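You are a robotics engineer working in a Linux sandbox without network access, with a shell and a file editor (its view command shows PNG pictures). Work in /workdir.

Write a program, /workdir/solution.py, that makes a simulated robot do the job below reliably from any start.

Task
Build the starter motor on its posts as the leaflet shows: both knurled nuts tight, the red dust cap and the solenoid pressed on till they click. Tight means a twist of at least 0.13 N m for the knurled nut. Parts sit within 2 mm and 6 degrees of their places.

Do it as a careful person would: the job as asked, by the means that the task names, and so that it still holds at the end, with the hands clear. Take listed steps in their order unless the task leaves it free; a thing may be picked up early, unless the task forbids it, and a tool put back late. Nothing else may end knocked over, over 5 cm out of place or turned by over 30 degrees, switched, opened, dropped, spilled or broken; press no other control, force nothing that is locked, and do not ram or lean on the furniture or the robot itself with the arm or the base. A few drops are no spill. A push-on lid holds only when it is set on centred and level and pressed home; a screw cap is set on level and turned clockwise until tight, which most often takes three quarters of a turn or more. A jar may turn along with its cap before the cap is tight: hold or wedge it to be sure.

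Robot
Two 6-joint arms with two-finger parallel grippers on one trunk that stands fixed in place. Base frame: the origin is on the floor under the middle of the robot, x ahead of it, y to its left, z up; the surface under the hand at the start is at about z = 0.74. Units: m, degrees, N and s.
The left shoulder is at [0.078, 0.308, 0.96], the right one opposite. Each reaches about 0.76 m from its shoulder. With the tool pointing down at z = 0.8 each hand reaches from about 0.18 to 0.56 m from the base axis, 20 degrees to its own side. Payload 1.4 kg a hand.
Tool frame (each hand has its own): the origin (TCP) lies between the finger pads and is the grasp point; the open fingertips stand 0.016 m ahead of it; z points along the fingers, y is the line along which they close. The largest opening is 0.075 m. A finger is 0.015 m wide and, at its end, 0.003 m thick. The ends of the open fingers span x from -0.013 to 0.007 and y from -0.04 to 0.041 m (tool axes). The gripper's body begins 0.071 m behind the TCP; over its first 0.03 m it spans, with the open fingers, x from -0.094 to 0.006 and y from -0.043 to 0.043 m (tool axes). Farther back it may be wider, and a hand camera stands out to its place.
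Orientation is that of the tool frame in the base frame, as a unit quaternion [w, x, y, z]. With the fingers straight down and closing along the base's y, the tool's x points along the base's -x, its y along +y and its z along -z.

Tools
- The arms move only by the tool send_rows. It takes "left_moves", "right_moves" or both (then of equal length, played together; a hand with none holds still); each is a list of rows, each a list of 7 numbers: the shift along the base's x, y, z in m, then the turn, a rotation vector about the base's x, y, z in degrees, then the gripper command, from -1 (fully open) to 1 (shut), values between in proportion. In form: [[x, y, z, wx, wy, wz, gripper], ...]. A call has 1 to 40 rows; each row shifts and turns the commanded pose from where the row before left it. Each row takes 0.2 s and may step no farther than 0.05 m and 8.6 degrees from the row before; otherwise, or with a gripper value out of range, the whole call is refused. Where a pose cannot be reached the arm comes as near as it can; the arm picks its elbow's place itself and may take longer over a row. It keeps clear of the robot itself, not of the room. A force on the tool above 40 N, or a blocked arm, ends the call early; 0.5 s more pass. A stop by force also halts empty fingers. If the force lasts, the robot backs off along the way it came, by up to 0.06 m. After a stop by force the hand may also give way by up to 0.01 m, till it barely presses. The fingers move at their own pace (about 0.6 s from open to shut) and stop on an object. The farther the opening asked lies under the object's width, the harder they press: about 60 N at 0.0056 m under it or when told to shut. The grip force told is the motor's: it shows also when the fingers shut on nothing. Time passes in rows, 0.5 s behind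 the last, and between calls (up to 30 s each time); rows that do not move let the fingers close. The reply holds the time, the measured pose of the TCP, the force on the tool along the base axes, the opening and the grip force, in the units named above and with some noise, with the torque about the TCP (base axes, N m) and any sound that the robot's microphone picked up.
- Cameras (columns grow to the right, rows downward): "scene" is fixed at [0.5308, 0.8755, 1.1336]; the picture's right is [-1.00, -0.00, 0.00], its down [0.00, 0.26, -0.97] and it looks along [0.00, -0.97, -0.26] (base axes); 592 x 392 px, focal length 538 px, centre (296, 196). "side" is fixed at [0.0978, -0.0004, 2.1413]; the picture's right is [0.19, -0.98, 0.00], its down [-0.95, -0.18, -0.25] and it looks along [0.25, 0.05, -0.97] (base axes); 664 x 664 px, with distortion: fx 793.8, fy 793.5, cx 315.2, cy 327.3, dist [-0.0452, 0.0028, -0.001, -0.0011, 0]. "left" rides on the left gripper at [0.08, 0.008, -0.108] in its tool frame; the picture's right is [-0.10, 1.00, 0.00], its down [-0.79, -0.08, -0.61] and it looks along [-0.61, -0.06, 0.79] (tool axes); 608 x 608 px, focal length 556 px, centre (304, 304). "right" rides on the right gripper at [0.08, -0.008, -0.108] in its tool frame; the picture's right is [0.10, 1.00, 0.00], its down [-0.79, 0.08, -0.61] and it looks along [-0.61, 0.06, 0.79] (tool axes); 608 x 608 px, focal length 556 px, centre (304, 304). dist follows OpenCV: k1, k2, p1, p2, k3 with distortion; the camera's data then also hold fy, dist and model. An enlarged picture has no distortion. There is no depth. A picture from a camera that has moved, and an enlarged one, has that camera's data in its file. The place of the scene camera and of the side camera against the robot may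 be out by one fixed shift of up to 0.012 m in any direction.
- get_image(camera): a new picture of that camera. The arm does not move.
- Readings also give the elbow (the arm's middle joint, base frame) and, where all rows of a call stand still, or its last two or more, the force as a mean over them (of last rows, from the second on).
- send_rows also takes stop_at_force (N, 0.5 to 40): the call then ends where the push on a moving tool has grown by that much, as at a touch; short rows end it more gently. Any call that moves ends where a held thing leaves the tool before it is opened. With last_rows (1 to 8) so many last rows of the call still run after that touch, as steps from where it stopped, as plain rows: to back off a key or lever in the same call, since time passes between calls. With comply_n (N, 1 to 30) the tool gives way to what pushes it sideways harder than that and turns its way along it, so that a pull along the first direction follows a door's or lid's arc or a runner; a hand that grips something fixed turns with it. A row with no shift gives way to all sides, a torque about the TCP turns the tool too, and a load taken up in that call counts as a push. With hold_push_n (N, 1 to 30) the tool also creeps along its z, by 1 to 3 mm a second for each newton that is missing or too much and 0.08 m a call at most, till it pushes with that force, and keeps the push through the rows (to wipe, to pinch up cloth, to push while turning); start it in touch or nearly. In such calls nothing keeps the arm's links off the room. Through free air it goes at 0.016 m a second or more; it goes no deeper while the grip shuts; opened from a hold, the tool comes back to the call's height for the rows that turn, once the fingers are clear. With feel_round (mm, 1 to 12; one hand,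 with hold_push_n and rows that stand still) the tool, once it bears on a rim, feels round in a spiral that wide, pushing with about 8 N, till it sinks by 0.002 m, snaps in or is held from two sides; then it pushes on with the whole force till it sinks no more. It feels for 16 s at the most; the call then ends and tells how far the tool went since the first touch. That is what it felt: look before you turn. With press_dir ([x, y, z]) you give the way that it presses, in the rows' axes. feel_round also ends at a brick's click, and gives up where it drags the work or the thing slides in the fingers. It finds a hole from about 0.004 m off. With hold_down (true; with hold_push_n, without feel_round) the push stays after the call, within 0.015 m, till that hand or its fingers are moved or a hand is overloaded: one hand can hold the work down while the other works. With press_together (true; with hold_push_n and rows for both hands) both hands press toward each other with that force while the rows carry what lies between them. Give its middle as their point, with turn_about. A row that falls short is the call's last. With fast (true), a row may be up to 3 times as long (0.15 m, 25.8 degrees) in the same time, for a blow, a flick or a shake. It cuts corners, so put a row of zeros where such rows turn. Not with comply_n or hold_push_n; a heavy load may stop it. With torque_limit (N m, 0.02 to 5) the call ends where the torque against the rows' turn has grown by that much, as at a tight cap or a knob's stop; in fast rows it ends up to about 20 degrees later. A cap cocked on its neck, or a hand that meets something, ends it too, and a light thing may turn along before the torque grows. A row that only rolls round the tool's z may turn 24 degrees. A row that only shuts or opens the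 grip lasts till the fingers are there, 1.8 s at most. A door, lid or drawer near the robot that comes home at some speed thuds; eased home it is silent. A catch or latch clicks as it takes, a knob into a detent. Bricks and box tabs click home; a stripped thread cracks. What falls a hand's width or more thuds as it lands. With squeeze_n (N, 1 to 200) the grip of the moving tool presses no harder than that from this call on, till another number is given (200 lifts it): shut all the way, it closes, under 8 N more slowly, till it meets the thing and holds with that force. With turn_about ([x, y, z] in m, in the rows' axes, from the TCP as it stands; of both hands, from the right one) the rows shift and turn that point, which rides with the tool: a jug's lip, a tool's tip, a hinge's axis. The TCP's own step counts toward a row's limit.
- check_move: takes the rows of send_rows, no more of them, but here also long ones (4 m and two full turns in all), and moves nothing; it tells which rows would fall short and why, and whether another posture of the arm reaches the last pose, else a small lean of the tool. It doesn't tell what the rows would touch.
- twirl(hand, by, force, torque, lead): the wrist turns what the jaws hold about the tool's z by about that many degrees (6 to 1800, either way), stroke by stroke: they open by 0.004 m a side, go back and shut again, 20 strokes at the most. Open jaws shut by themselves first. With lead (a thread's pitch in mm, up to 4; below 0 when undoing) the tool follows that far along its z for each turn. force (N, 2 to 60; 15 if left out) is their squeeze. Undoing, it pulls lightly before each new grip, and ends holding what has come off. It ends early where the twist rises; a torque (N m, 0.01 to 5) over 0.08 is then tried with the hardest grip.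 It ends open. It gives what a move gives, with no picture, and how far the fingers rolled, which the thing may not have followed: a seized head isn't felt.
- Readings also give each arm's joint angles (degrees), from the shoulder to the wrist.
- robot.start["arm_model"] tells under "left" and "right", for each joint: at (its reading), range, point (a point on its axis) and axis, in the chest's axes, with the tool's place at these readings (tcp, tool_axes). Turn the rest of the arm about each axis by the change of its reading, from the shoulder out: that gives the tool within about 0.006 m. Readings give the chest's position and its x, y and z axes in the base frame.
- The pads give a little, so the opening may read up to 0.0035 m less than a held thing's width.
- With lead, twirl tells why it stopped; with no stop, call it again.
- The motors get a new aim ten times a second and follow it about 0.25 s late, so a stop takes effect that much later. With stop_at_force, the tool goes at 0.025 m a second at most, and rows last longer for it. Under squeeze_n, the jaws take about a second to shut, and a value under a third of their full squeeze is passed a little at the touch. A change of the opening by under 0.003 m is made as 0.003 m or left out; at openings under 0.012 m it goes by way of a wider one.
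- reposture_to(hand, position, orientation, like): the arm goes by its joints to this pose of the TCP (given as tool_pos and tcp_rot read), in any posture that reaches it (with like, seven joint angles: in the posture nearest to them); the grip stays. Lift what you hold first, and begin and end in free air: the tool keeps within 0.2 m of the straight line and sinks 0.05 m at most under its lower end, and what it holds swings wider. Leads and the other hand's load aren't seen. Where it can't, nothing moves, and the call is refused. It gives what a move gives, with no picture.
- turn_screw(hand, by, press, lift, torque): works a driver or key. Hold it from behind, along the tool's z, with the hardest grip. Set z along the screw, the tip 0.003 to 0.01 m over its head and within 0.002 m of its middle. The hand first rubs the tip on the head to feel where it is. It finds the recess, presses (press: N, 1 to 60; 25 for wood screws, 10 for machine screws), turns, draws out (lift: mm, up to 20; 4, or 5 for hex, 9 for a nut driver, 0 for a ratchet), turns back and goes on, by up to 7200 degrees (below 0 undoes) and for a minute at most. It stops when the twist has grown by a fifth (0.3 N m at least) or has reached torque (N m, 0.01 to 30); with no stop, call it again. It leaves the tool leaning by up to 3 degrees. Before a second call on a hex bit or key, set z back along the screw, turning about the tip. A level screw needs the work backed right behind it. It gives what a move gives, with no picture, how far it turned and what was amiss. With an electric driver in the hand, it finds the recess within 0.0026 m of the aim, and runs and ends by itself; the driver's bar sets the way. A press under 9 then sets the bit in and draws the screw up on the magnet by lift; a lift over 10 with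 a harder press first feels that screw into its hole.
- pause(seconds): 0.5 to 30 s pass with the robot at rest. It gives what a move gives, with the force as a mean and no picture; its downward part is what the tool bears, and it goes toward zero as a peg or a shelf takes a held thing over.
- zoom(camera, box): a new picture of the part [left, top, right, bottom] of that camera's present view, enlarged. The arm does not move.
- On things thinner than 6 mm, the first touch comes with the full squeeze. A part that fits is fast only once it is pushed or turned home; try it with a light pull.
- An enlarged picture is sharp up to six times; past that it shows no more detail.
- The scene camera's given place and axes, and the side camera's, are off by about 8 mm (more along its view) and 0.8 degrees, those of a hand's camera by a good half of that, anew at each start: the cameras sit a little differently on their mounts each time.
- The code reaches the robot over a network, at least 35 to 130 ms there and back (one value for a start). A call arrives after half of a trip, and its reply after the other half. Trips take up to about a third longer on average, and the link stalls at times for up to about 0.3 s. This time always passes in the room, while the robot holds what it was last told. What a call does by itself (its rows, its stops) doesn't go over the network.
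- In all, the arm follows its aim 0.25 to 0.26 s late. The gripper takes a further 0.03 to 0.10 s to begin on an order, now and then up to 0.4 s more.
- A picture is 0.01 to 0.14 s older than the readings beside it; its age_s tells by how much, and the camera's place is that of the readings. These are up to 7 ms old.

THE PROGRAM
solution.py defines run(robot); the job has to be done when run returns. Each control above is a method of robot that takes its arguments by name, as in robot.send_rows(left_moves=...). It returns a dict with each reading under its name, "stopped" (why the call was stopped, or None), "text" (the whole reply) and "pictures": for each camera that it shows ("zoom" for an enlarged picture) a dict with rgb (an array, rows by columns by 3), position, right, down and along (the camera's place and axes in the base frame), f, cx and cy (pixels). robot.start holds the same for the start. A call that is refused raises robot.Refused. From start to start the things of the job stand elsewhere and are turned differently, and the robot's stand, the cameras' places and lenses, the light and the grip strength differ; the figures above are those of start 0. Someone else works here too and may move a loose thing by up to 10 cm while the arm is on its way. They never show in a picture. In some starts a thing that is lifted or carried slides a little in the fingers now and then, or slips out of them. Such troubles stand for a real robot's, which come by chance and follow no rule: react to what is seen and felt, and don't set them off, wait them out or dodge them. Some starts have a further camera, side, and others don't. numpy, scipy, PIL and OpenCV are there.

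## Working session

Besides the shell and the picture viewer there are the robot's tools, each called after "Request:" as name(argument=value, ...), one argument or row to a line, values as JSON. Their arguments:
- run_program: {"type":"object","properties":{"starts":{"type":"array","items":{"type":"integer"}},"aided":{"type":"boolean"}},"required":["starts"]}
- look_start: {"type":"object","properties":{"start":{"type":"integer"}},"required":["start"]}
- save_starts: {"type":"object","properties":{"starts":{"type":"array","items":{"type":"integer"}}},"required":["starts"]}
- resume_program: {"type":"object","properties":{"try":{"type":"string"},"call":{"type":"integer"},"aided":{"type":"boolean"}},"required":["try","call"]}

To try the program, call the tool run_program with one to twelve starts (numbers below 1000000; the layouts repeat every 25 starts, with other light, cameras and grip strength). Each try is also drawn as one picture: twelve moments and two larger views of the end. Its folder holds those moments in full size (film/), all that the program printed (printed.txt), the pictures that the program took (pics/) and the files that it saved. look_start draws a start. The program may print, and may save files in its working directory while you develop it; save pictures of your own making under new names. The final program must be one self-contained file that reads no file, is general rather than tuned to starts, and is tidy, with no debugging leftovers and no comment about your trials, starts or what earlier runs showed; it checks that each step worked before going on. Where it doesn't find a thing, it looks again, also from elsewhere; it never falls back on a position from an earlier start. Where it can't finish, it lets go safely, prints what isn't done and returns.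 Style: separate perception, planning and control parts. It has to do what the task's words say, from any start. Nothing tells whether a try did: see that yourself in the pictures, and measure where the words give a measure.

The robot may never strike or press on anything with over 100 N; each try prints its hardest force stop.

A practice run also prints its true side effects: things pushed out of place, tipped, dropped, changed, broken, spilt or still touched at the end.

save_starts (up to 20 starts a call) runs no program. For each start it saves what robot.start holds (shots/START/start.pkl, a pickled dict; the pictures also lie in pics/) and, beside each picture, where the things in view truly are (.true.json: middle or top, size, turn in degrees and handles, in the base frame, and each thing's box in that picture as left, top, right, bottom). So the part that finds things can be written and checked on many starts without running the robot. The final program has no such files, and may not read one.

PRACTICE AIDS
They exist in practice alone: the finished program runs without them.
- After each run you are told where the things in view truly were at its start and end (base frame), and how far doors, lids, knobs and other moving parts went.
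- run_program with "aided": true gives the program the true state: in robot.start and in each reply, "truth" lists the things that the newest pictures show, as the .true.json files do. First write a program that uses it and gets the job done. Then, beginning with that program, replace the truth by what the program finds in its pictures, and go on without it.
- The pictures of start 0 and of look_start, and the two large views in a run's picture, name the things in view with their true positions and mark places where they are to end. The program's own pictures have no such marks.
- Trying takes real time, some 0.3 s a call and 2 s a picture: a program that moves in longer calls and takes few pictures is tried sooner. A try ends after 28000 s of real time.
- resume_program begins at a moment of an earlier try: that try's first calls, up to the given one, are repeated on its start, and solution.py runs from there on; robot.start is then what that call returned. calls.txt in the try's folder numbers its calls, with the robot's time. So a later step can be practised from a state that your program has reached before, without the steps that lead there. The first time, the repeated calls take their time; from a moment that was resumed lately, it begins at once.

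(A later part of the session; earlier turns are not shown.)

```bash
cd /workdir; cat src/e_fitting.py src/g_world.py
```

```text
from d_parts import *

EDGE_BIAS = 0.08 * MM


class View:
    """A picture with its camera's pose (x right, y down, z ahead)."""

    def __init__(self, rgb, f, centre, camera):
        self.rgb, self.f, self.centre, self.camera = rgb, f, np.array(centre, float), camera
        self.size = np.array(rgb.shape[1::-1])
        self.doubt, self.doubt_point, self.hands, self.balance = np.zeros((6, 6)), np.zeros(3), [], None
        self.store = {}

    @property
    def eye(self):
        return self.camera[:3, 3]

    def project(self, points):
        local = (np.asarray(points) - self.eye) @ self.camera[:3, :3]
        return local[..., :2] / np.maximum(local[..., 2:], 1e-3) * self.f + self.centre

    def rays(self, pixels):
        flat = (np.asarray(pixels, float) - self.centre) / self.f
        return np.concatenate([flat, np.ones_like(flat[..., :1])], -1) @ self.camera[:3, :3].T

    def on_level(self, pixels, z):
        rays = self.rays(pixels)
        return self.eye + rays * ((z - self.eye[2]) / np.minimum(rays[..., 2:], -1e-3))

    def pixel_size(self, point):
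        return max((point - self.eye) @ self.camera[:3, 2], 0.02) / self.f

    def shows(self, pixels, border=3):
        return ((pixels > border) & (pixels < self.size - border)).all(-1)

    def gradients(self, level):
        """Colour gradients of the picture shrunk by 2**level, in units of its noise floor."""
        if level not in self.store:
            image = np.log(self.rgb.astype(np.float32) + 30)
            if level:
                image = cv2.resize(image, None, fx=0.5 ** level, fy=0.5 ** level, interpolation=cv2.INTER_AREA)
            image = cv2.GaussianBlur(image, (0, 0), 0.7 if level else 0.9)
            gx, gy = cv2.Scharr(image, -1, 1, 0) / 32, cv2.Scharr(image, -1, 0, 1) / 32
            floor = max(3.0 * np.median(np.sqrt((gx[::3, ::3] ** 2 + gy[::3, ::3] ** 2).sum(2))), 0.016)
            self.store[level] = np.dstack([gx, gy]) / min(floor, 0.04)
        return self.store[level]

    def find_edges(self, pixels, normals, spread):
        """Offsets (pixels) along the normals to the likeliest edges near by, and how distinct those are (0 to 1)."""
        level = int(np.clip(math.log2(max(np.median(spread), 1) / 1.6), 0, 3))
        scale = 2 ** level
        reach = int(min(3 * np.max(spread) / scale + 2, 24))
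        steps = np.arange(-reach, reach + 1, dtype=np.float32)
        spots = ((pixels / scale - 0.5)[:, None] + normals[:, None] * steps[:, None]).astype(np.float32)
        g = cv2.remap(self.gradients(level), spots[..., 0], spots[..., 1], cv2.INTER_LINEAR)
        nx, ny = (normals[:, None, k:k + 1].astype(np.float32) for k in (0, 1))
        across = ((g[..., :3] * nx + g[..., 3:] * ny) ** 2).sum(2)
        aligned = across / ((g ** 2).sum(2) + 1e-6)
        g = np.sqrt(across)
        before, here, after = g[:, :-2], g[:, 1:-1], g[:, 2:]
        offsets = (steps[1:-1] + 0.5 * (after - before) / np.maximum(2 * here - before - after, 1e-6)) * scale
        distinct = (across / (across + 1) * aligned ** 3)[:, 1:-1] * ((here >= before) & (here > after))
        merit = distinct * np.sqrt(here) / (1 + (offsets / spread[:, None]) ** 2 / 2) ** 2
        rows, best = np.arange(len(pixels)), merit.argmax(1)
        found = distinct[rows, best]
        return np.where(found > 0, offsets[rows, best], 0.0), found


def seen_edges(shape, T, view, occluders=(), most=600):
    """The edge points of a shape at pose T that a view shows, in the shape's frame."""
    edges = shape.outline(apply(inv(T), view.eye), most)
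    points = apply(T, edges[0])
    keep = view.shows(view.project(points)) & ((points - view.eye) @ view.camera[:3, 2] > 0.03)
    keep[keep] = ~hidden(view.eye, points[keep], [*occluders, *view.hands])
    return [e[keep] for e in edges]


def project_edges(view, T, points, tangents):
    """World points, their pixels, the edges' normals in the picture, and pixels moved along those per metre."""
    world = apply(T, points)
    R = view.camera[:3, :3]
    local, along = (world - view.eye) @ R, tangents @ T[:3, :3].T @ R
    flat = local[:, :2] / local[:, 2:]
    direction = along[:, :2] - flat * along[:, 2:]
    normals = direction[:, ::-1] * [1, -1] / (np.linalg.norm(direction, axis=1, keepdims=True) + 1e-9)
    rates = np.c_[normals, -(normals * flat).sum(1)] * (view.f / local[:, 2:]) @ R.T
    return world, flat * view.f + view.centre, normals, rates


def stiffness(shift, tilt, R=None):
    """Information matrix of a pose from its spreads (mm, degrees; one or three values) along the axes R."""
    spreads = np.r_[np.broadcast_to(shift, 3) * MM, np.radians(np.broadcast_to(tilt, 3))]
    axes = np.kron(np.eye(2), np.eye(3) if R is None else R)
    return axes @ np.diag(spreads ** -2.0) @ axes.T


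def carried(offset):
    """Turns a small motion (shift, turn) about one point into the same motion about the point offset from it."""
    M = np.eye(6)
    M[:3, 3:] = np.cross(offset, np.eye(3))
    return M


def nudged(T, motion, point):
    return shifted(turned_about(T, rot(motion[3:]), point), motion[:3])


def motion_between(A, B, point):
    """The small motion about a point that takes pose A to pose B."""
    M = B @ inv(A)
    return np.r_[apply(M, point) - point, rotvec(M[:3, :3])]


class Fit:
    """A fitted pose, the share of its edges that each view bears out, and its information about a point."""

    def __init__(self, T, scores, counts, information, point, seen_at):
        self.T, self.scores, self.counts = T, np.array(scores), np.array(counts)
        self.information, self.point, self.seen_at = information, point, seen_at
        self.count = self.counts.sum()
        self.score = self.scores @ self.counts / max(self.count, 1)

    def covariance(self, point):
        M = carried(point - self.point)
        return M @ np.linalg.inv(self.information) @ M.T


def view_doubt(view, shape, point):
    """Covariance of where a view puts a shape that no number of edges makes smaller."""
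    ray = point - view.eye
    M = carried(point - view.doubt_point)
    doubt = M @ view.doubt @ M.T + np.diag([EDGE_BIAS ** 2] * 3 + [(EDGE_BIAS / shape.radius) ** 2] * 3)
    doubt[:3, :3] += np.outer(ray, ray) * (1.5 * EDGE_BIAS / shape.radius) ** 2
    return doubt


def match_edges(view, T, edges, spread):
    """For each edge point: the picture's nearest edge, how distinct that is, the search width and a weight."""
    points, tangents, rough, contour = edges
    world, pixels, normals, _ = project_edges(view, T, points, tangents)
    size = view.pixel_size(world.mean(0))
    width = np.hypot(max(spread / size, 1.0), rough / size)
    offsets, distinct = view.find_edges(pixels, normals, width)
    return pixels + normals * offsets[:, None], distinct, width, np.where(contour, 1.0, 0.6)


def fit_pose(shape, start, views, prior, occluders=(), slack=2.0, pivot=None, expected=None, most=600, finest=0.12,
             edges=None):
    """Pulls a shape's edges onto the edges of the views. slack (mm) is how far off the start may be.

    prior is the information matrix about the pose expected (the start if left out), for shifts of the pivot
    (in the shape's frame) and turns about it. Each view may see the shape a little off, as its doubt allows."""
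    pivot = shape.middle if pivot is None else pivot
    expected = start if expected is None else expected
    T, information, offsets = start, prior, np.zeros((len(views), 6))
    scores, counts = np.zeros(len(views)), np.zeros(len(views))
    finest = max(finest * MM, min(view.pixel_size(apply(T, shape.middle)) for view in views))
    stages = max(int(math.log(finest / (slack * MM)) / math.log(0.62) + 0.6), 0)
    spreads = [slack * MM * 0.62 ** k for k in range(stages)] + [finest] * 2
    M = carried(T[:3, :3] @ (pivot - shape.middle))
    doubts = [M @ view_doubt(view, shape, apply(T, shape.middle)) @ M.T for view in views]
    given, edges = edges, [edges] * len(views)
    for stage, spread in enumerate(spreads):
        seen_at = [nudged(T, offset, apply(T, pivot)) for offset in offsets]
        if given is None and (stage % 3 == 0 or stage == len(spreads) - 1):
            edges = [seen_edges(shape, at, view, occluders, most) for view, at in zip(views, seen_at)]
        matches = {k: match_edges(view, seen_at[k], edges[k], spread)
                   for k, view in enumerate(views) if len(edges[k][0]) > 3}
        for _ in range(2):
            centre = apply(T, pivot)
            information, pull = prior.copy(), -prior @ motion_between(expected, T, apply(expected, pivot))
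            terms, scores[:], counts[:] = {}, 0, 0
            for k, (targets, distinct, width, weight) in matches.items():
                world, pixels, normals, rates = project_edges(views[k], nudged(T, offsets[k], centre), *edges[k][:2])
                residual = ((targets - pixels) * normals).sum(1)
                J = np.c_[rates, np.cross(world - centre, rates)]
                w = distinct * weight / (1 + (residual / width) ** 2) ** 1.5 / (2 * width) ** 2
                H = (J.T * w) @ J
                K = np.linalg.inv(np.eye(6) + H @ doubts[k])
                terms[k] = K @ H, K @ (J.T @ (w * residual) + H @ offsets[k])
                information, pull = information + terms[k][0], pull + terms[k][1]
                borne = np.minimum(distinct * 1.5, 1) / (1 + (residual / width / 1.5) ** 4)
                scores[k], counts[k] = borne @ weight / weight.sum(), len(weight)
            step = np.linalg.solve(information, pull)
            T = nudged(T, step, centre)
            for k, (H, b) in terms.items():
                offsets[k] = doubts[k] @ (b - H @ step)
    centre = apply(T, pivot)
    return Fit(T, scores, counts, information, centre, [nudged(T, offset, centre) for offset in offsets])


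def orientation_maps(view, level):
    """For each of eight edge directions, how well each pixel of the shrunk picture shows an edge that way."""
    key = ("orientation", level)
    if key not in view.store:
        g = view.gradients(level)
        total = (g ** 2).sum(2)
        maps = []
        for a in np.arange(8) * np.pi / 8:
            across = ((g[..., :3] * math.cos(a) + g[..., 3:] * math.sin(a)) ** 2).sum(2)
            maps.append(across / (across + 3) * (across / (total + 1e-6)) ** 4)
        maps = np.array(maps, np.float32)
        clutter = cv2.blur(maps.mean(0), (9, 9))
        view.store[key] = np.pad(maps - clutter, ((0, 0), (128, 128), (128, 128)))
    return view.store[key]


def slide_search(shape, T, view, reach, occluders=(), grain=0.7, most=150, edges=None):
    """Slides a shape across the picture by up to reach (mm); gives the best match's merit and shift in pixels."""
    size = view.pixel_size(apply(T, shape.middle))
    level = int(np.clip(round(math.log2(grain * MM / size)), 0, 3))
    scale = 2 ** level
    points, tangents, _, contour = edges or seen_edges(shape, T, view, occluders, most)
    if len(points) < 8:
        return 0.0, np.zeros(2)
    _, pixels, normals, _ = project_edges(view, T, points, tangents)
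    maps = orientation_maps(view, level)
    w = int(np.clip(reach * MM / size / scale, 1, 120))
    bins = np.round(np.arctan2(normals[:, 1], normals[:, 0]) * 8 / np.pi).astype(int) % 8
    spots = np.clip(pixels / scale, 0, view.size / scale - 1).astype(int) + 128
    total = np.zeros((2 * w + 1, 2 * w + 1), np.float32)
    for k, (u, v), outer in zip(bins.tolist(), spots.tolist(), contour.tolist()):
        patch = maps[k, v - w:v + w + 1, u - w:u + w + 1]
        total += patch if outer else 0.6 * patch
    v, u = np.unravel_index(total.argmax(), total.shape)
    return total[v, u] / np.where(contour, 1.0, 0.6).sum(), np.array([u - w, v - w], float) * scale


def pose_merits(shape, poses, view, edges, grain):
    """How well a view's edges bear out each of many poses near the one that the edge points were taken for."""
    points, tangents, _, contour = edges
    level = int(np.clip(round(math.log2(grain * MM / view.pixel_size(apply(poses[0], shape.middle)))), 0, 3))
    local = inv(view.camera) @ poses
    turned = local[:, :3, :3].transpose(0, 2, 1)
    points, tangents = points @ turned + local[:, None, :3, 3], tangents @ turned
    flat = points[..., :2] / np.maximum(points[..., 2:], 0.01)
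    along = tangents[..., :2] - flat * tangents[..., 2:]
    bins = np.round(np.arctan2(-along[..., 0], along[..., 1]) * 8 / np.pi).astype(int) % 8
    spots = np.clip((flat * view.f + view.centre) / 2 ** level, -9, view.size / 2 ** level + 9).astype(int) + 128
    return orientation_maps(view, level)[bins, spots[..., 1], spots[..., 0]] @ np.where(contour, 1.0, 0.6)


def likeliest_poses(shape, poses, views, occluders, grain, count=3):
    """Those of many poses that some views bear out best, no two of them alike. The first pose is the expected one."""
    merits = np.zeros(len(poses))
    for view in views:
        edges = seen_edges(shape, poses[0], view, occluders, 120)
        if len(edges[0]):
            merits += pose_merits(shape, poses, view, edges, grain)
    marks = poses[:, :3, :3] @ (shape.middle[:, None] + np.eye(3) * shape.radius / 2) + poses[:, :3, 3:]
    chosen = []
    for _ in range(count):
        chosen.append(merits.argmax())
        merits[np.linalg.norm(marks - marks[chosen[-1]], axis=1).max(1) < 3 * grain * MM] = -np.inf
    return poses[chosen]


def poses_near(T, point, shifts, turns):
    """A pose itself, and then that pose turned about a point and shifted in all the ways given."""
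    turned = np.array([turned_about(T, R, point) for R in turns])
    poses = np.tile(turned, (len(shifts), 1, 1))
    poses[:, :3, 3] += np.repeat(shifts, len(turned), 0)
    return np.concatenate([T[None], poses])


def slid(T, view, shift, point, level=False):
    """The pose moved so that point goes by shift pixels: at the same depth, or with level at the same height."""
    pixel = view.project(point) + shift
    if level:
        return shifted(T, view.on_level(pixel, point[2]) - point)
    return shifted(T, view.eye + view.rays(pixel) * ((point - view.eye) @ view.camera[:3, 2]) - point)


def swung(T, view, shift, point):
    """The pose turned about the camera so that point goes by shift pixels."""
    return turned_about(T, aligning(point - view.eye, view.rays(view.project(point) + shift)), view.eye)
from b_kinematics import *
from d_parts import *

ROOMY = 14 * MM
LOOSELY_SEATED = (PINION, FORK, CARRIER, PLANET, ARMATURE, PLUNGER, SPRING)
MOUNT = Shape([box(20, 130, -420, 420, 780, 838, "black")]
              + [Tube(65, 838, 1010, "black", at=(60, k * 300)) for k in (-1, 1)])


class Thing:
    """A part, where it was last seen."""

    def __init__(self, kind, T, score=1.0):
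        self.kind, self.T, self.score = kind, T, score

    @property
    def body(self):
        return self.kind.shape, self.T

    @property
    def middle(self):
        return apply(self.T, self.kind.shape.middle)


class World:
    """What is known of the work place, in the base frame."""

    def __init__(self, bench):
        self.bench, self.board = bench, bench[:2, 3].copy()
        self.loose, self.built, self.fixtures = [], [], []
        self._shape = [], HOUSING

    @property
    def board_top(self):
        return self.bench[2, 3]

    def on_board(self, points, beyond=0.0):
        return (np.abs((points[..., :2] - self.board) @ self.bench[:2, :2]) < BOARD_HALF + beyond).all(-1)

    def ground(self, points, beyond=0.0):
        return self.board_top - BOARD_THICKNESS * ~self.on_board(points, beyond)

    def slide_board(self, bench):
        """Moves the board, with all that stands on it, so that the bench comes to a new pose."""
        change = bench @ inv(self.bench)
        for thing in self.loose:
            if self.on_board(thing.middle):
                thing.T = change @ thing.T
        self.fixtures = [(shape, change @ T if self.on_board(T[:3, 3]) else T) for shape, T in self.fixtures]
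        self.bench, self.board = bench, apply(change, [*self.board, self.board_top])[:2]

    def motor(self, without=None):
        return [(HOUSING, self.bench)] + [(thing.kind.shape, self.bench @ thing.T) for thing in self.built if thing is not without]

    def built_part(self, kind):
        return next(thing for thing in self.built if thing.kind is kind)

    def drift(self, step, height):
        """How far the base of a step has taken the step's axis sideways, at a height (mm)."""
        if step.base is None:
            return np.zeros(3)
        ideal = seat_pose(next(s for s in STEPS if s.kind is step.base))
        point = np.r_[step.seat[:2], height] * MM
        return self.bench[:3, :3] @ (apply(self.built_part(step.base).T @ inv(ideal), point) - point) * [1, 1, 0]

    def seat(self, step):
        return shifted(self.bench @ seat_pose(step), self.drift(step, step.seat[2]) * step.gates[-1].on_base)

    def motor_shape(self, without=None):
        """The housing and what is built on it, less the parts that sit loosely, as one shape in the bench frame."""
        firm = [thing for thing in self.built if thing.kind not in LOOSELY_SEATED and thing is not without]
        key = [thing.T.tobytes() for thing in firm]
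        if self._shape[0] != key:
            solids = [solid.placed(upright(thing.T, thing.kind.shape.middle)) for thing in firm for solid in thing.kind.shape.solids]
            self._shape = key, Shape(HOUSING.solids + solids, slot=SLOT)
        return self._shape[1]

    def bodies(self, without=None):
        return self.motor(without) + [thing.body for thing in self.loose if thing is not without] + self.fixtures


def box_distance(*sides):
    outside = np.sqrt(sum(np.maximum(side, 0) ** 2 for side in sides))
    return outside + np.minimum(functools.reduce(np.maximum, sides), 0)


def gripper_distance(points, shut, opened):
    """Distance of points (tool frame) from the gripper, with all that its fingers sweep between two openings."""
    x, y, z = points[..., 0] / MM, np.abs(points[..., 1]) / MM, points[..., 2] / MM
    front, back, thick = (np.interp(z, FINGER_SECTIONS[::-1, 0], FINGER_SECTIONS[::-1, k]) for k in (1, 2, 3))
    finger = box_distance(np.maximum(x - front, 0.75 * (back - x)),
                          np.maximum(shut / MM / 2 - y, y - opened / MM / 2 - thick), np.abs(z + 27.5) - 43.5)
    body = box_distance(np.abs(x + 44) - 51, y - 46, np.abs(z + 82.5) - 17.5)
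    motor = box_distance(np.hypot(x + 44, y) - 31, np.abs(z + 150) - 55)
    camera = np.minimum(box_distance(np.hypot(x - 87, z + 122) - 17, y - 22),
                        box_distance(np.abs(x - 30) - 50, y - 12, np.abs(z + 125) - 7))
    sway = 0.028 * np.clip(5 - z, 0, 150)
    return (np.minimum(np.minimum(finger, body), np.minimum(motor, camera)) - sway) * MM


def finger_rims():
    """Points along the edges of the end of a finger, its pad at y = 0."""
    z = np.array([16, 13.5, 11, 8, 5.5, 1, -4, -9, -14.5, -25, -36, -51.5, -71])
    front, back, thick = (np.interp(z, FINGER_SECTIONS[::-1, 0], FINGER_SECTIONS[::-1, k]) for k in (1, 2, 3))
    return np.vstack([np.c_[x, y, z] for x in (front, back) for y in (0 * z, thick)] + [[0, 0, 16], [0, 2.7, 16]]) * MM


FINGER_RIMS = finger_rims()
BODY_CORNERS = np.array([(x, k * y, z) for k in (-1, 0, 1) for x, y, z in (
    (7, 46, -65), (-95, 46, -65), (-95, 46, -100), (89, 22, -105), (104, 22, -120), (85, 22, -139), (-44, 31, -200),
    (-75, 0, -200), (-13, 0, -200))]) * MM


def gripper_points(widths):
    """Corners and edges of the gripper at several openings, (n, m, 3)."""
    finger = FINGER_RIMS + np.multiply.outer(widths / 2, EY)[:, None]
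    return np.concatenate([finger, finger * [1, -1, 1], np.broadcast_to(BODY_CORNERS, (len(widths), *BODY_CORNERS.shape))], 1)


def transformed(poses, points):
    return points @ poses[:, :3, :3].transpose(0, 2, 1) + poses[:, None, :3, 3]


def localized(poses, points):
    return (points - poses[:, None, :3, 3]) @ poses[:, :3, :3]


def ground_clearance(world, tools, opened):
    points = transformed(tools, gripper_points(np.broadcast_to(opened, len(tools))))
    return (points[..., 2] - world.ground(points, 4 * MM)).min(1)


class Obstacles:
    """Bodies, each a (shape, pose), that a hand has to keep clear of."""

    def __init__(self, bodies):
        self.bodies = bodies
        self.middles = np.array([apply(T, shape.middle) for shape, T in bodies])
        self.sizes = np.array([shape.radius for shape, _ in bodies])
        self.points = np.vstack([apply(T, shape.patches()[0]) for shape, T in bodies])
        self.radii = np.concatenate([shape.patches()[1] for shape, _ in bodies])
        self.owners = np.repeat(np.arange(len(bodies)), [len(shape.patches()[1]) for shape, _ in bodies])

    def clearance(self, tools, shut, opened, load=None, enough=ROOMY):
        """For each tool pose the least distance from the bodies, up to enough. load: shape and pose of what is held."""
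        shut, opened = (np.broadcast_to(w, len(tools)) for w in (shut, opened))

        def distance(points, rows=slice(None)):
            local = localized(tools[rows], points)
            d = gripper_distance(local, shut[rows, None], opened[rows, None])
            return d if load is None else np.minimum(d, load[0].hull_distance(apply(inv(load[1]), local)))

        near = np.flatnonzero((distance(self.middles) < self.sizes + enough).any(0)[self.owners])
        rough = distance(self.points[near, 0])
        least = rough.min(1, initial=enough)
        rows, columns = np.nonzero((rough - self.radii[near] < least[:, None]) & (least[:, None] > -MM))
        fine = distance(self.points[near[columns]], rows).min(1)
        np.minimum.at(least, rows, fine)
        close = (fine < 4 * MM) & (least[rows] > -MM)
        rows, owners = rows[close], self.owners[near[columns[close]]]
        for owner in set(owners.tolist()):
            (shape, T), some = self.bodies[owner], np.unique(rows[owners == owner])
            rims = transformed(inv(T) @ tools[some], gripper_points(opened[some]))
            least[some] = np.minimum(least[some], shape.distance(rims.reshape(-1, 3)).reshape(len(some), -1).min(1))
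        return least


# The robot keeps these balls (x, y, z, radius in the tool frame) away from its trunk and its other arm.
HAND_BALLS = np.array([(x, k * y, z, r) for k in (-1, 1) for x, y, z, r in (
    (-62, 43, -73, 55), (-7, 37, -62, 51), (3, 27, 16, 36), (95, 10, -130, 27), (-45, 0, -150, 48))]) * MM


def trunk_gap(tools):
    x, y, z = transformed(tools, HAND_BALLS[:, :3]).T
    return (box_distance(x - 0.139, np.abs(y) - 0.42, z - 0.87).T - HAND_BALLS[:, 3]).min(1)


def arm_balls(hand, q):
    """Centres and radii of balls that cover an arm."""
    tool, joints, _ = arm_chain(hand, q)
    links = np.vstack([np.linspace(joints[1], joints[2], 4), np.linspace(joints[2], joints[3], 5)[1:], joints[4]])
    return np.vstack([links, apply(tool, HAND_BALLS[:, :3])]), np.r_[np.full(len(links), 0.062), HAND_BALLS[:, 3]]


def ball_gap(a, b):
    return (np.linalg.norm(a[0][:, None] - b[0], axis=2) - a[1][:, None] - b[1]).min()
```

```bash
cd /workdir; cat scratch/t_sv.py; cat dev/devjob.py dev/exp3.py dev/exp1.py; cat solution.py
```

```text
import sys; sys.path.insert(0,'/workdir/dev')
import os; os.chdir('/workdir/scratch')
from devjob import *
from layouts import truth
import devnote
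def load(s):
    job=restore(glob.glob(f'/workdir/runs/0*_start{s}/survey.pkl')[-1]); V=job.saved['views']
    for v in V:
        v.hands=gripper_bodies(job.calibration.tool(v.posture),.075); v.camera=job.calibration.camera(v.posture); v.doubt_point=v.eye+v.camera[:3,2]*.15; v.doubt=job.calibration.doubt(v.posture,v.doubt_point)
    for h in HANDS:
        b=balance_of([v for v in V[:6] if v.posture.hand==h])
        for v in V:
            if v.posture.hand==h: v.balance=b
    return job,V
def overlay(w,V,name):
    ims=[]
    for v in V[6:]:
        im=v.rgb[:,:,::-1].copy()
        for sh,T in [t.body for t in w.loose]+w.fixtures+[(Shape([box(-150,150,-275,275,-12,0,'x')]),pose(w.bench[:3,:3],[*w.board,w.board_top]))]:
            for u in v.project(apply(T,seen_edges(sh,T,v,(),300)[0])): cv2.circle(im,(int((u[0]-.5)*16),int((u[1]-.5)*16)),10,(0,255,0),-1,cv2.LINE_AA,4)
        ims.append(im[:520])
    cv2.imwrite(name,np.vstack([np.hstack(ims[i:i+3]) for i in range(0,12,3)]),[1,88])
if __name__=='__main__':
  verbose='v' in sys.argv
  for s in [int(a) for a in sys.argv[1:] if a!='v']:
    job,V=load(s); w=job.world; t0=time.time()
    devnote.HOOK[0]=(lambda tag,**k: print('   ',k['kind'],k['merit'],k['credit'],k['at'].round(),k['fit'].scores,'%.0f'%(time.time()-t0))) if verbose else lambda *a,**k:0
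    w.board=find_board(V,w.board_top,yaw_of(w.bench[:3,0])); L=find_leaflet(V,w); w.fixtures=[(LEAFLET,L)]; area=find_table(V,w)
    t1=time.time(); left=find_things(w,[st.kind for st in STEPS]+HOLDERS,V,area)
    print('START',s,'bench-board',(w.bench[:2,3]-w.board)/MM,'leaflet',(L[:2,3]-w.board)/MM,'yaw %.1f'%yaw_of(L[:3,0]),'edge %.0f'%((area[0,0]-w.board[0])/MM),'missing',[k.name for k in left],'%.0f+%.0f s'%(t1-t0,time.time()-t1))
    tr=truth(s); rows=[]
    for t in w.loose:
        m=[x for x in tr if BYNAME.get(x['name']) is t.kind]; x=min(m,key=lambda x:np.linalg.norm(x['centre']-t.middle)) if m else None
        rows.append((t,x,t.middle-x['centre'] if x else None))
    off=np.median([r[2] for r in rows if r[1] and np.linalg.norm(r[2])<.012],0); out=[]
    for t,x,d in rows:
        tilt=angle_between(t.T[:3,2],EZ); 
        if x:
            dt=tilt-x['tilt']; dt=min(abs(dt),abs(180-tilt-x['tilt'])) if t.kind.flips else dt
            dy=wrap(yaw_of(t.T[:3,0])-x['yaw']-{BRUSH_PLATE:45,FORK:0}.get(t.kind,90),t.kind.period) if t.kind.period and x['tilt']<30 else 0
            bad=np.linalg.norm(d-off)>3*MM or abs(dt)>6 or abs(dy)>7
            out.append('%s %.2f'%(t.kind.name.split()[-1],t.score)+(' BAD(%s tilt %.0f/%.0f yaw %.0f)'%(((d-off)/MM).round(),tilt,x['tilt'],dy) if bad else ''))
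        else: out.append('%s %.2f%s'%(t.kind.name.split()[-1],t.score,' t%.0f'%tilt if t.kind not in HOLDERS else ((t.middle[:2]-w.board)/MM).round()))
    print('  ',', '.join(out),flush=True)
    overlay(w,V,f'sv{s}.jpg'); pickle.dump(dict(bench=w.bench,board=w.board,leaflet=L,things=[(t.kind.name if t.kind not in HOLDERS else HOLDERS.index(t.kind),t.T) for t in w.loose]),open(f'world{s}.pkl','wb'))
"""The job with notes and overlay pictures, for practice runs."""
import sys,os,time,pickle,traceback
for p in ('src','dev','tools'): sys.path.insert(0,'/workdir/'+p)
from p_job import *
import devnote
from montage import montage
np.set_printoptions(precision=2,suppress=True,linewidth=200)
LOG=open('notes.txt','w')
def devlog(*w): print(*w,file=LOG,flush=True)
def draw(v,items,occ):
    im=(255*(v.rgb[:,:,::-1]/255.)**.75).astype(np.uint8).copy()
    for (sh,T),col in zip(items,((0,255,0),(255,0,255),(0,255,255))):
        P=seen_edges(sh,T,v,occ+[b for b in items if b[0] is not sh],most=1500)[0]
        for u in v.project(apply(T,P)): cv2.circle(im,(int((u[0]-.5)*16),int((u[1]-.5)*16)),10,col,-1,cv2.LINE_AA,4)
    return im
class DevJob(Job):
    count=0
    def __init__(self,robot):
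        super().__init__(robot); devnote.HOOK[0]=self.note
    def note(self,tag,views=(),shapes=(),**kw):
        self.count+=1; out=[]
        for k,x in kw.items():
            if k=='fit': out.append('score %s n %s'%(x.scores,x.counts.astype(int)))
            elif k in('moved','miss','sd'): out.append('%s %s'%(k,np.r_[x[:3]/MM,np.degrees(x[3:])]))
            else: out.append('%s %s'%(k,x))
        devlog('%3d %.1f'%(self.count,self.rig.reply['t']),tag,*out)
        if views:
            os.makedirs('n',exist_ok=True)
            ims=[draw(v,[(sh,Ts[i]) for sh,Ts in shapes],[]) for i,v in enumerate(views)]
            cv2.imwrite('n/%03d_%s.jpg'%(self.count,tag.replace(' ','_')),np.hstack(ims),[1,88])
            dump(self,'n/%03d.pkl'%self.count,views=list(views),shapes=[Ts for _,Ts in shapes])
BYNAME={k.name:k for k in KINDS}; BYNAME['starter armature']=ARMATURE
def from_truth(job,truth):
    for t in truth:
        k=BYNAME.get(t['name'])
        if k is None: continue
        R=turn(EZ,t['yaw']+(90 if k in(BRACKET,CARRIER) else 45 if k is BRUSH_PLATE else 0)); job.world.loose.append(Thing(k,pose(R,np.array(t['centre'])-R@k.shape.middle)))
    if True:
        w=job.world; w.fixtures=[(k.shape,w.bench@pose(None,p)) for k,p in zip(HOLDERS,((.1305,-.0802,0),(.122,.1188,0)))]
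        w.loose+=[Thing(CAP,pose(None,(.279,.04,.7395))),Thing(SOLENOID,resting_pose(SOLENOID,np.array([.635,-.19,.7395]),'lying',180))]
import copyreg
def kind_named(n): return BYNAME[n]
copyreg.pickle(Kind,lambda k:(kind_named,(k.name,)))
def unpack_view(d,jpg):
    v=View.__new__(View); v.__dict__=d; v.rgb=cv2.imdecode(jpg,1); v.store={}; v.hands=[]; v.__dict__.setdefault('balance',None); return v
copyreg.pickle(View,lambda v:(unpack_view,({k:x for k,x in v.__dict__.items() if k not in('rgb','store','hands')},cv2.imencode('.jpg',np.ascontiguousarray(v.rgb),[1,96,cv2.IMWRITE_JPEG_SAMPLING_FACTOR,cv2.IMWRITE_JPEG_SAMPLING_FACTOR_444])[1])))
def dump(job,name,**more):
    w=job.world; sh=w._shape; w._shape=(-1,None)
    pickle.dump(dict(world=w,arms=job.rig.arms,cal=job.calibration.__dict__,lenses={h:View(np.zeros((608,608,3),np.uint8),v.f,v.centre,v.camera) for h,v in job.sight.lenses.items()},reply={k:v for k,v in job.rig.reply.items() if k!='pictures'},count=job.count,**more),open(name,'wb')); w._shape=sh
def restore(name,robot=None):
    d=pickle.load(open(name,'rb')); job=DevJob.__new__(DevJob); job.robot=robot; job.count=d['count']
    job.calibration=Calibration.__new__(Calibration); job.calibration.__dict__=d['cal']
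    job.rig=Rig.__new__(Rig); job.rig.__dict__.update(robot=robot,calibration=job.calibration,reply=d['reply'],arms=d['arms'],heard='')
    job.world=d['world']; job.sight=Sight.__new__(Sight); job.sight.__dict__.update(robot=robot,rig=job.rig,calibration=job.calibration,lenses=d['lenses'],world=job.world)
    job.mover=Mover(job.rig,job.calibration,job.world); devnote.HOOK[0]=job.note
    for sh,_ in job.world.fixtures: sh._patches=None
    for a in job.rig.arms.values(): a.__dict__.setdefault('exit',[]); a.__dict__.setdefault('free_twists',[])
    for v in d.get('views',()): v.hands=job.sight.hands(v.posture.hand)
    job.saved=d; return job
class Counting:
    """wraps the robot, counts calls"""
    def __init__(s,robot,n=0): s._r=robot; s.start=robot.start; s.Refused=robot.Refused; s.n=n; s.real=0; s.log=[]; s.job=None
    def __getattr__(s,k):
        f=getattr(s._r,k)
        def g(**kw):
            t=time.time(); r=f(**kw); s.n+=1; s.real+=time.time()-t; s.last=r
            s.log.append(dict(n=s.n,real=time.time()-t,call=k,kw=kw,reply={a:b for a,b in r.items() if a not in('pictures','truth')},postures=s.job and {h:a.posture for h,a in s.job.rig.arms.items()},aims=s.job and {h:(a.aim.copy(),a.way.copy()) for h,a in s.job.rig.arms.items()}))
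            return r
        return g
def drive(robot,state,first,last,patch=None):
    """state: None (from the start) or a run folder whose s{first}.pkl is restored"""
    t0=time.time(); robot=Counting(robot)
    if state: job=restore(f'/workdir/runs/{state}/s{first}.pkl',robot); robot.n=job.saved['call']
    else: job=DevJob(robot)
    robot.job=job
    if patch and state: patch(job)
    if state:
        job.rig.take_reply(robot.start)
        for h in HANDS: job.rig.resync(h)
    try:
        if not state: job.calibrate(); from_truth(job,robot.start['truth']); patch and patch(job)
        for i in range(first,last+1):
            dump(job,f's{i}.pkl',call=robot.n); devlog('STEP',i,'call',robot.n,'real %.0f in calls %.0f'%(time.time()-t0,robot.real))
            if i<last: job.build(STEPS[i])
    except Exception:
        devlog(traceback.format_exc()); dump(job,'crash.pkl',call=robot.n)
    pickle.dump(robot.log,open('log.pkl','wb'))
import glob,json
def views_of_run(run,cal):
    """all hand-camera pictures of a run (not resumed) with poses by a calibration"""
    d='/workdir/runs/'+run; L=pickle.load(open(d+'/log.pkl','rb')); files=[f for f in sorted(glob.glob(d+'/pics/*.png')) if '/000_' not in f]; out=[]; last=None
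    for e in L:
        if e['call'] in('get_image','zoom'):
            f=files.pop(0); j=json.load(open(f[:-4]+'.json')); h=e['kw']['camera']
            if h not in HANDS: continue
            p=e.get('postures',{}).get(h) or Posture(h,joint_reading(last,h),0)
            v=View(cv2.imread(f)[:,:,::-1].copy(),j['f'],(j['cx'],j['cy']),cal.camera(p)); v.posture=p; v.width=last[h+'_width']; v.file=f; out.append(v)
        elif 'left_width' in e['reply']: last=e['reply']
    return out
from devjob import *
def collect(robot):
    t0=time.time(); robot=Counting(robot); job=DevJob(robot); robot.job=job; views=[]
    pic=job.sight.picture
    def keep(*a,**k):
        v=pic(*a,**k); views.append(v); return v
    job.sight.picture=keep
    try:
        job.calibrate(); devlog('cal real %.0f in calls %.0f'%(time.time()-t0,robot.real))
        job.world.fixtures=[(Shape([box(-300,450,-500,500,100,130,"black")]),job.world.bench)]
        for hand in HANDS[::-1]:
            job.mover.park(other(hand))
            for x,y in ((.26,.09),(.45,.11),(.64,.09),(.64,.29),(.45,.3),(.26,.3)):
                p=np.array([x,.015+y*SIDE[hand],.75])
                ok=job.mover.look_from(hand,p[None],(.34,.38,.42,.47),lambda l: 3*np.abs(l[:,2]/np.linalg.norm(l,axis=1)+.87)+8*np.abs(np.linalg.norm(l,axis=1)-.38))
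                v=job.sight.picture(hand); devlog(hand,p,ok,v.eye,v.camera[:3,2],job.rig.reply['t'])
        devlog('real %.0f in calls %.0f'%(time.time()-t0,robot.real))
    except Exception: devlog(traceback.format_exc())
    job.world.fixtures=[]
    dump(job,'survey.pkl',views=views,call=robot.n)
from devjob import *
def strip(job):
    nut=[t for t in job.world.built if t.kind is NUT][1]
    T=Tightening(job,STEPS[14],nut); T.approach()
    for sq in (30,45,60):
        T.take_hold(sq); note('squeeze',sq=sq)
        for k in (1,2,2,2,2): T.turn(k)
        T.let_go(True)
        if 'crack' in job.rig.heard: break
def build(self,step):
    Job.build(self,step)
    if step is STEPS[14]:
        far,near=self.world.built[-2:]
        for st,nut,tight in ((STEPS[13],far,False),(step,near,True),(STEPS[13],far,True)):
            try: Tightening(self,st,nut).run(tight)
            except Stuck:
                devlog(traceback.format_exc())
                for h in HANDS:
                    self.rig.let_go(h,NUT_OPENING); self.mover.back_out(h)
    if step.kind is SOLENOID: dump(self,'done.pkl',call=self.robot.n); strip(self)
DevJob.build=build
def patch(job):
    for t in job.world.loose:
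        if t.kind is SPRING: t.T=shifted(t.T,EZ*.0007)
        if t.kind is SOLENOID: t.T=np.load('/workdir/scratch/sol.npy')
    job.world.built[-1].T=seat_pose(STEPS[12])
import sys
sys.path.insert(0,'/workdir/dev')
def run(robot):
    if robot.start['t']>1:
        from exp1 import drive,patch
        drive(robot,'034_start87',13,18,patch)
    else:
        from exp3 import collect
        collect(robot)
```

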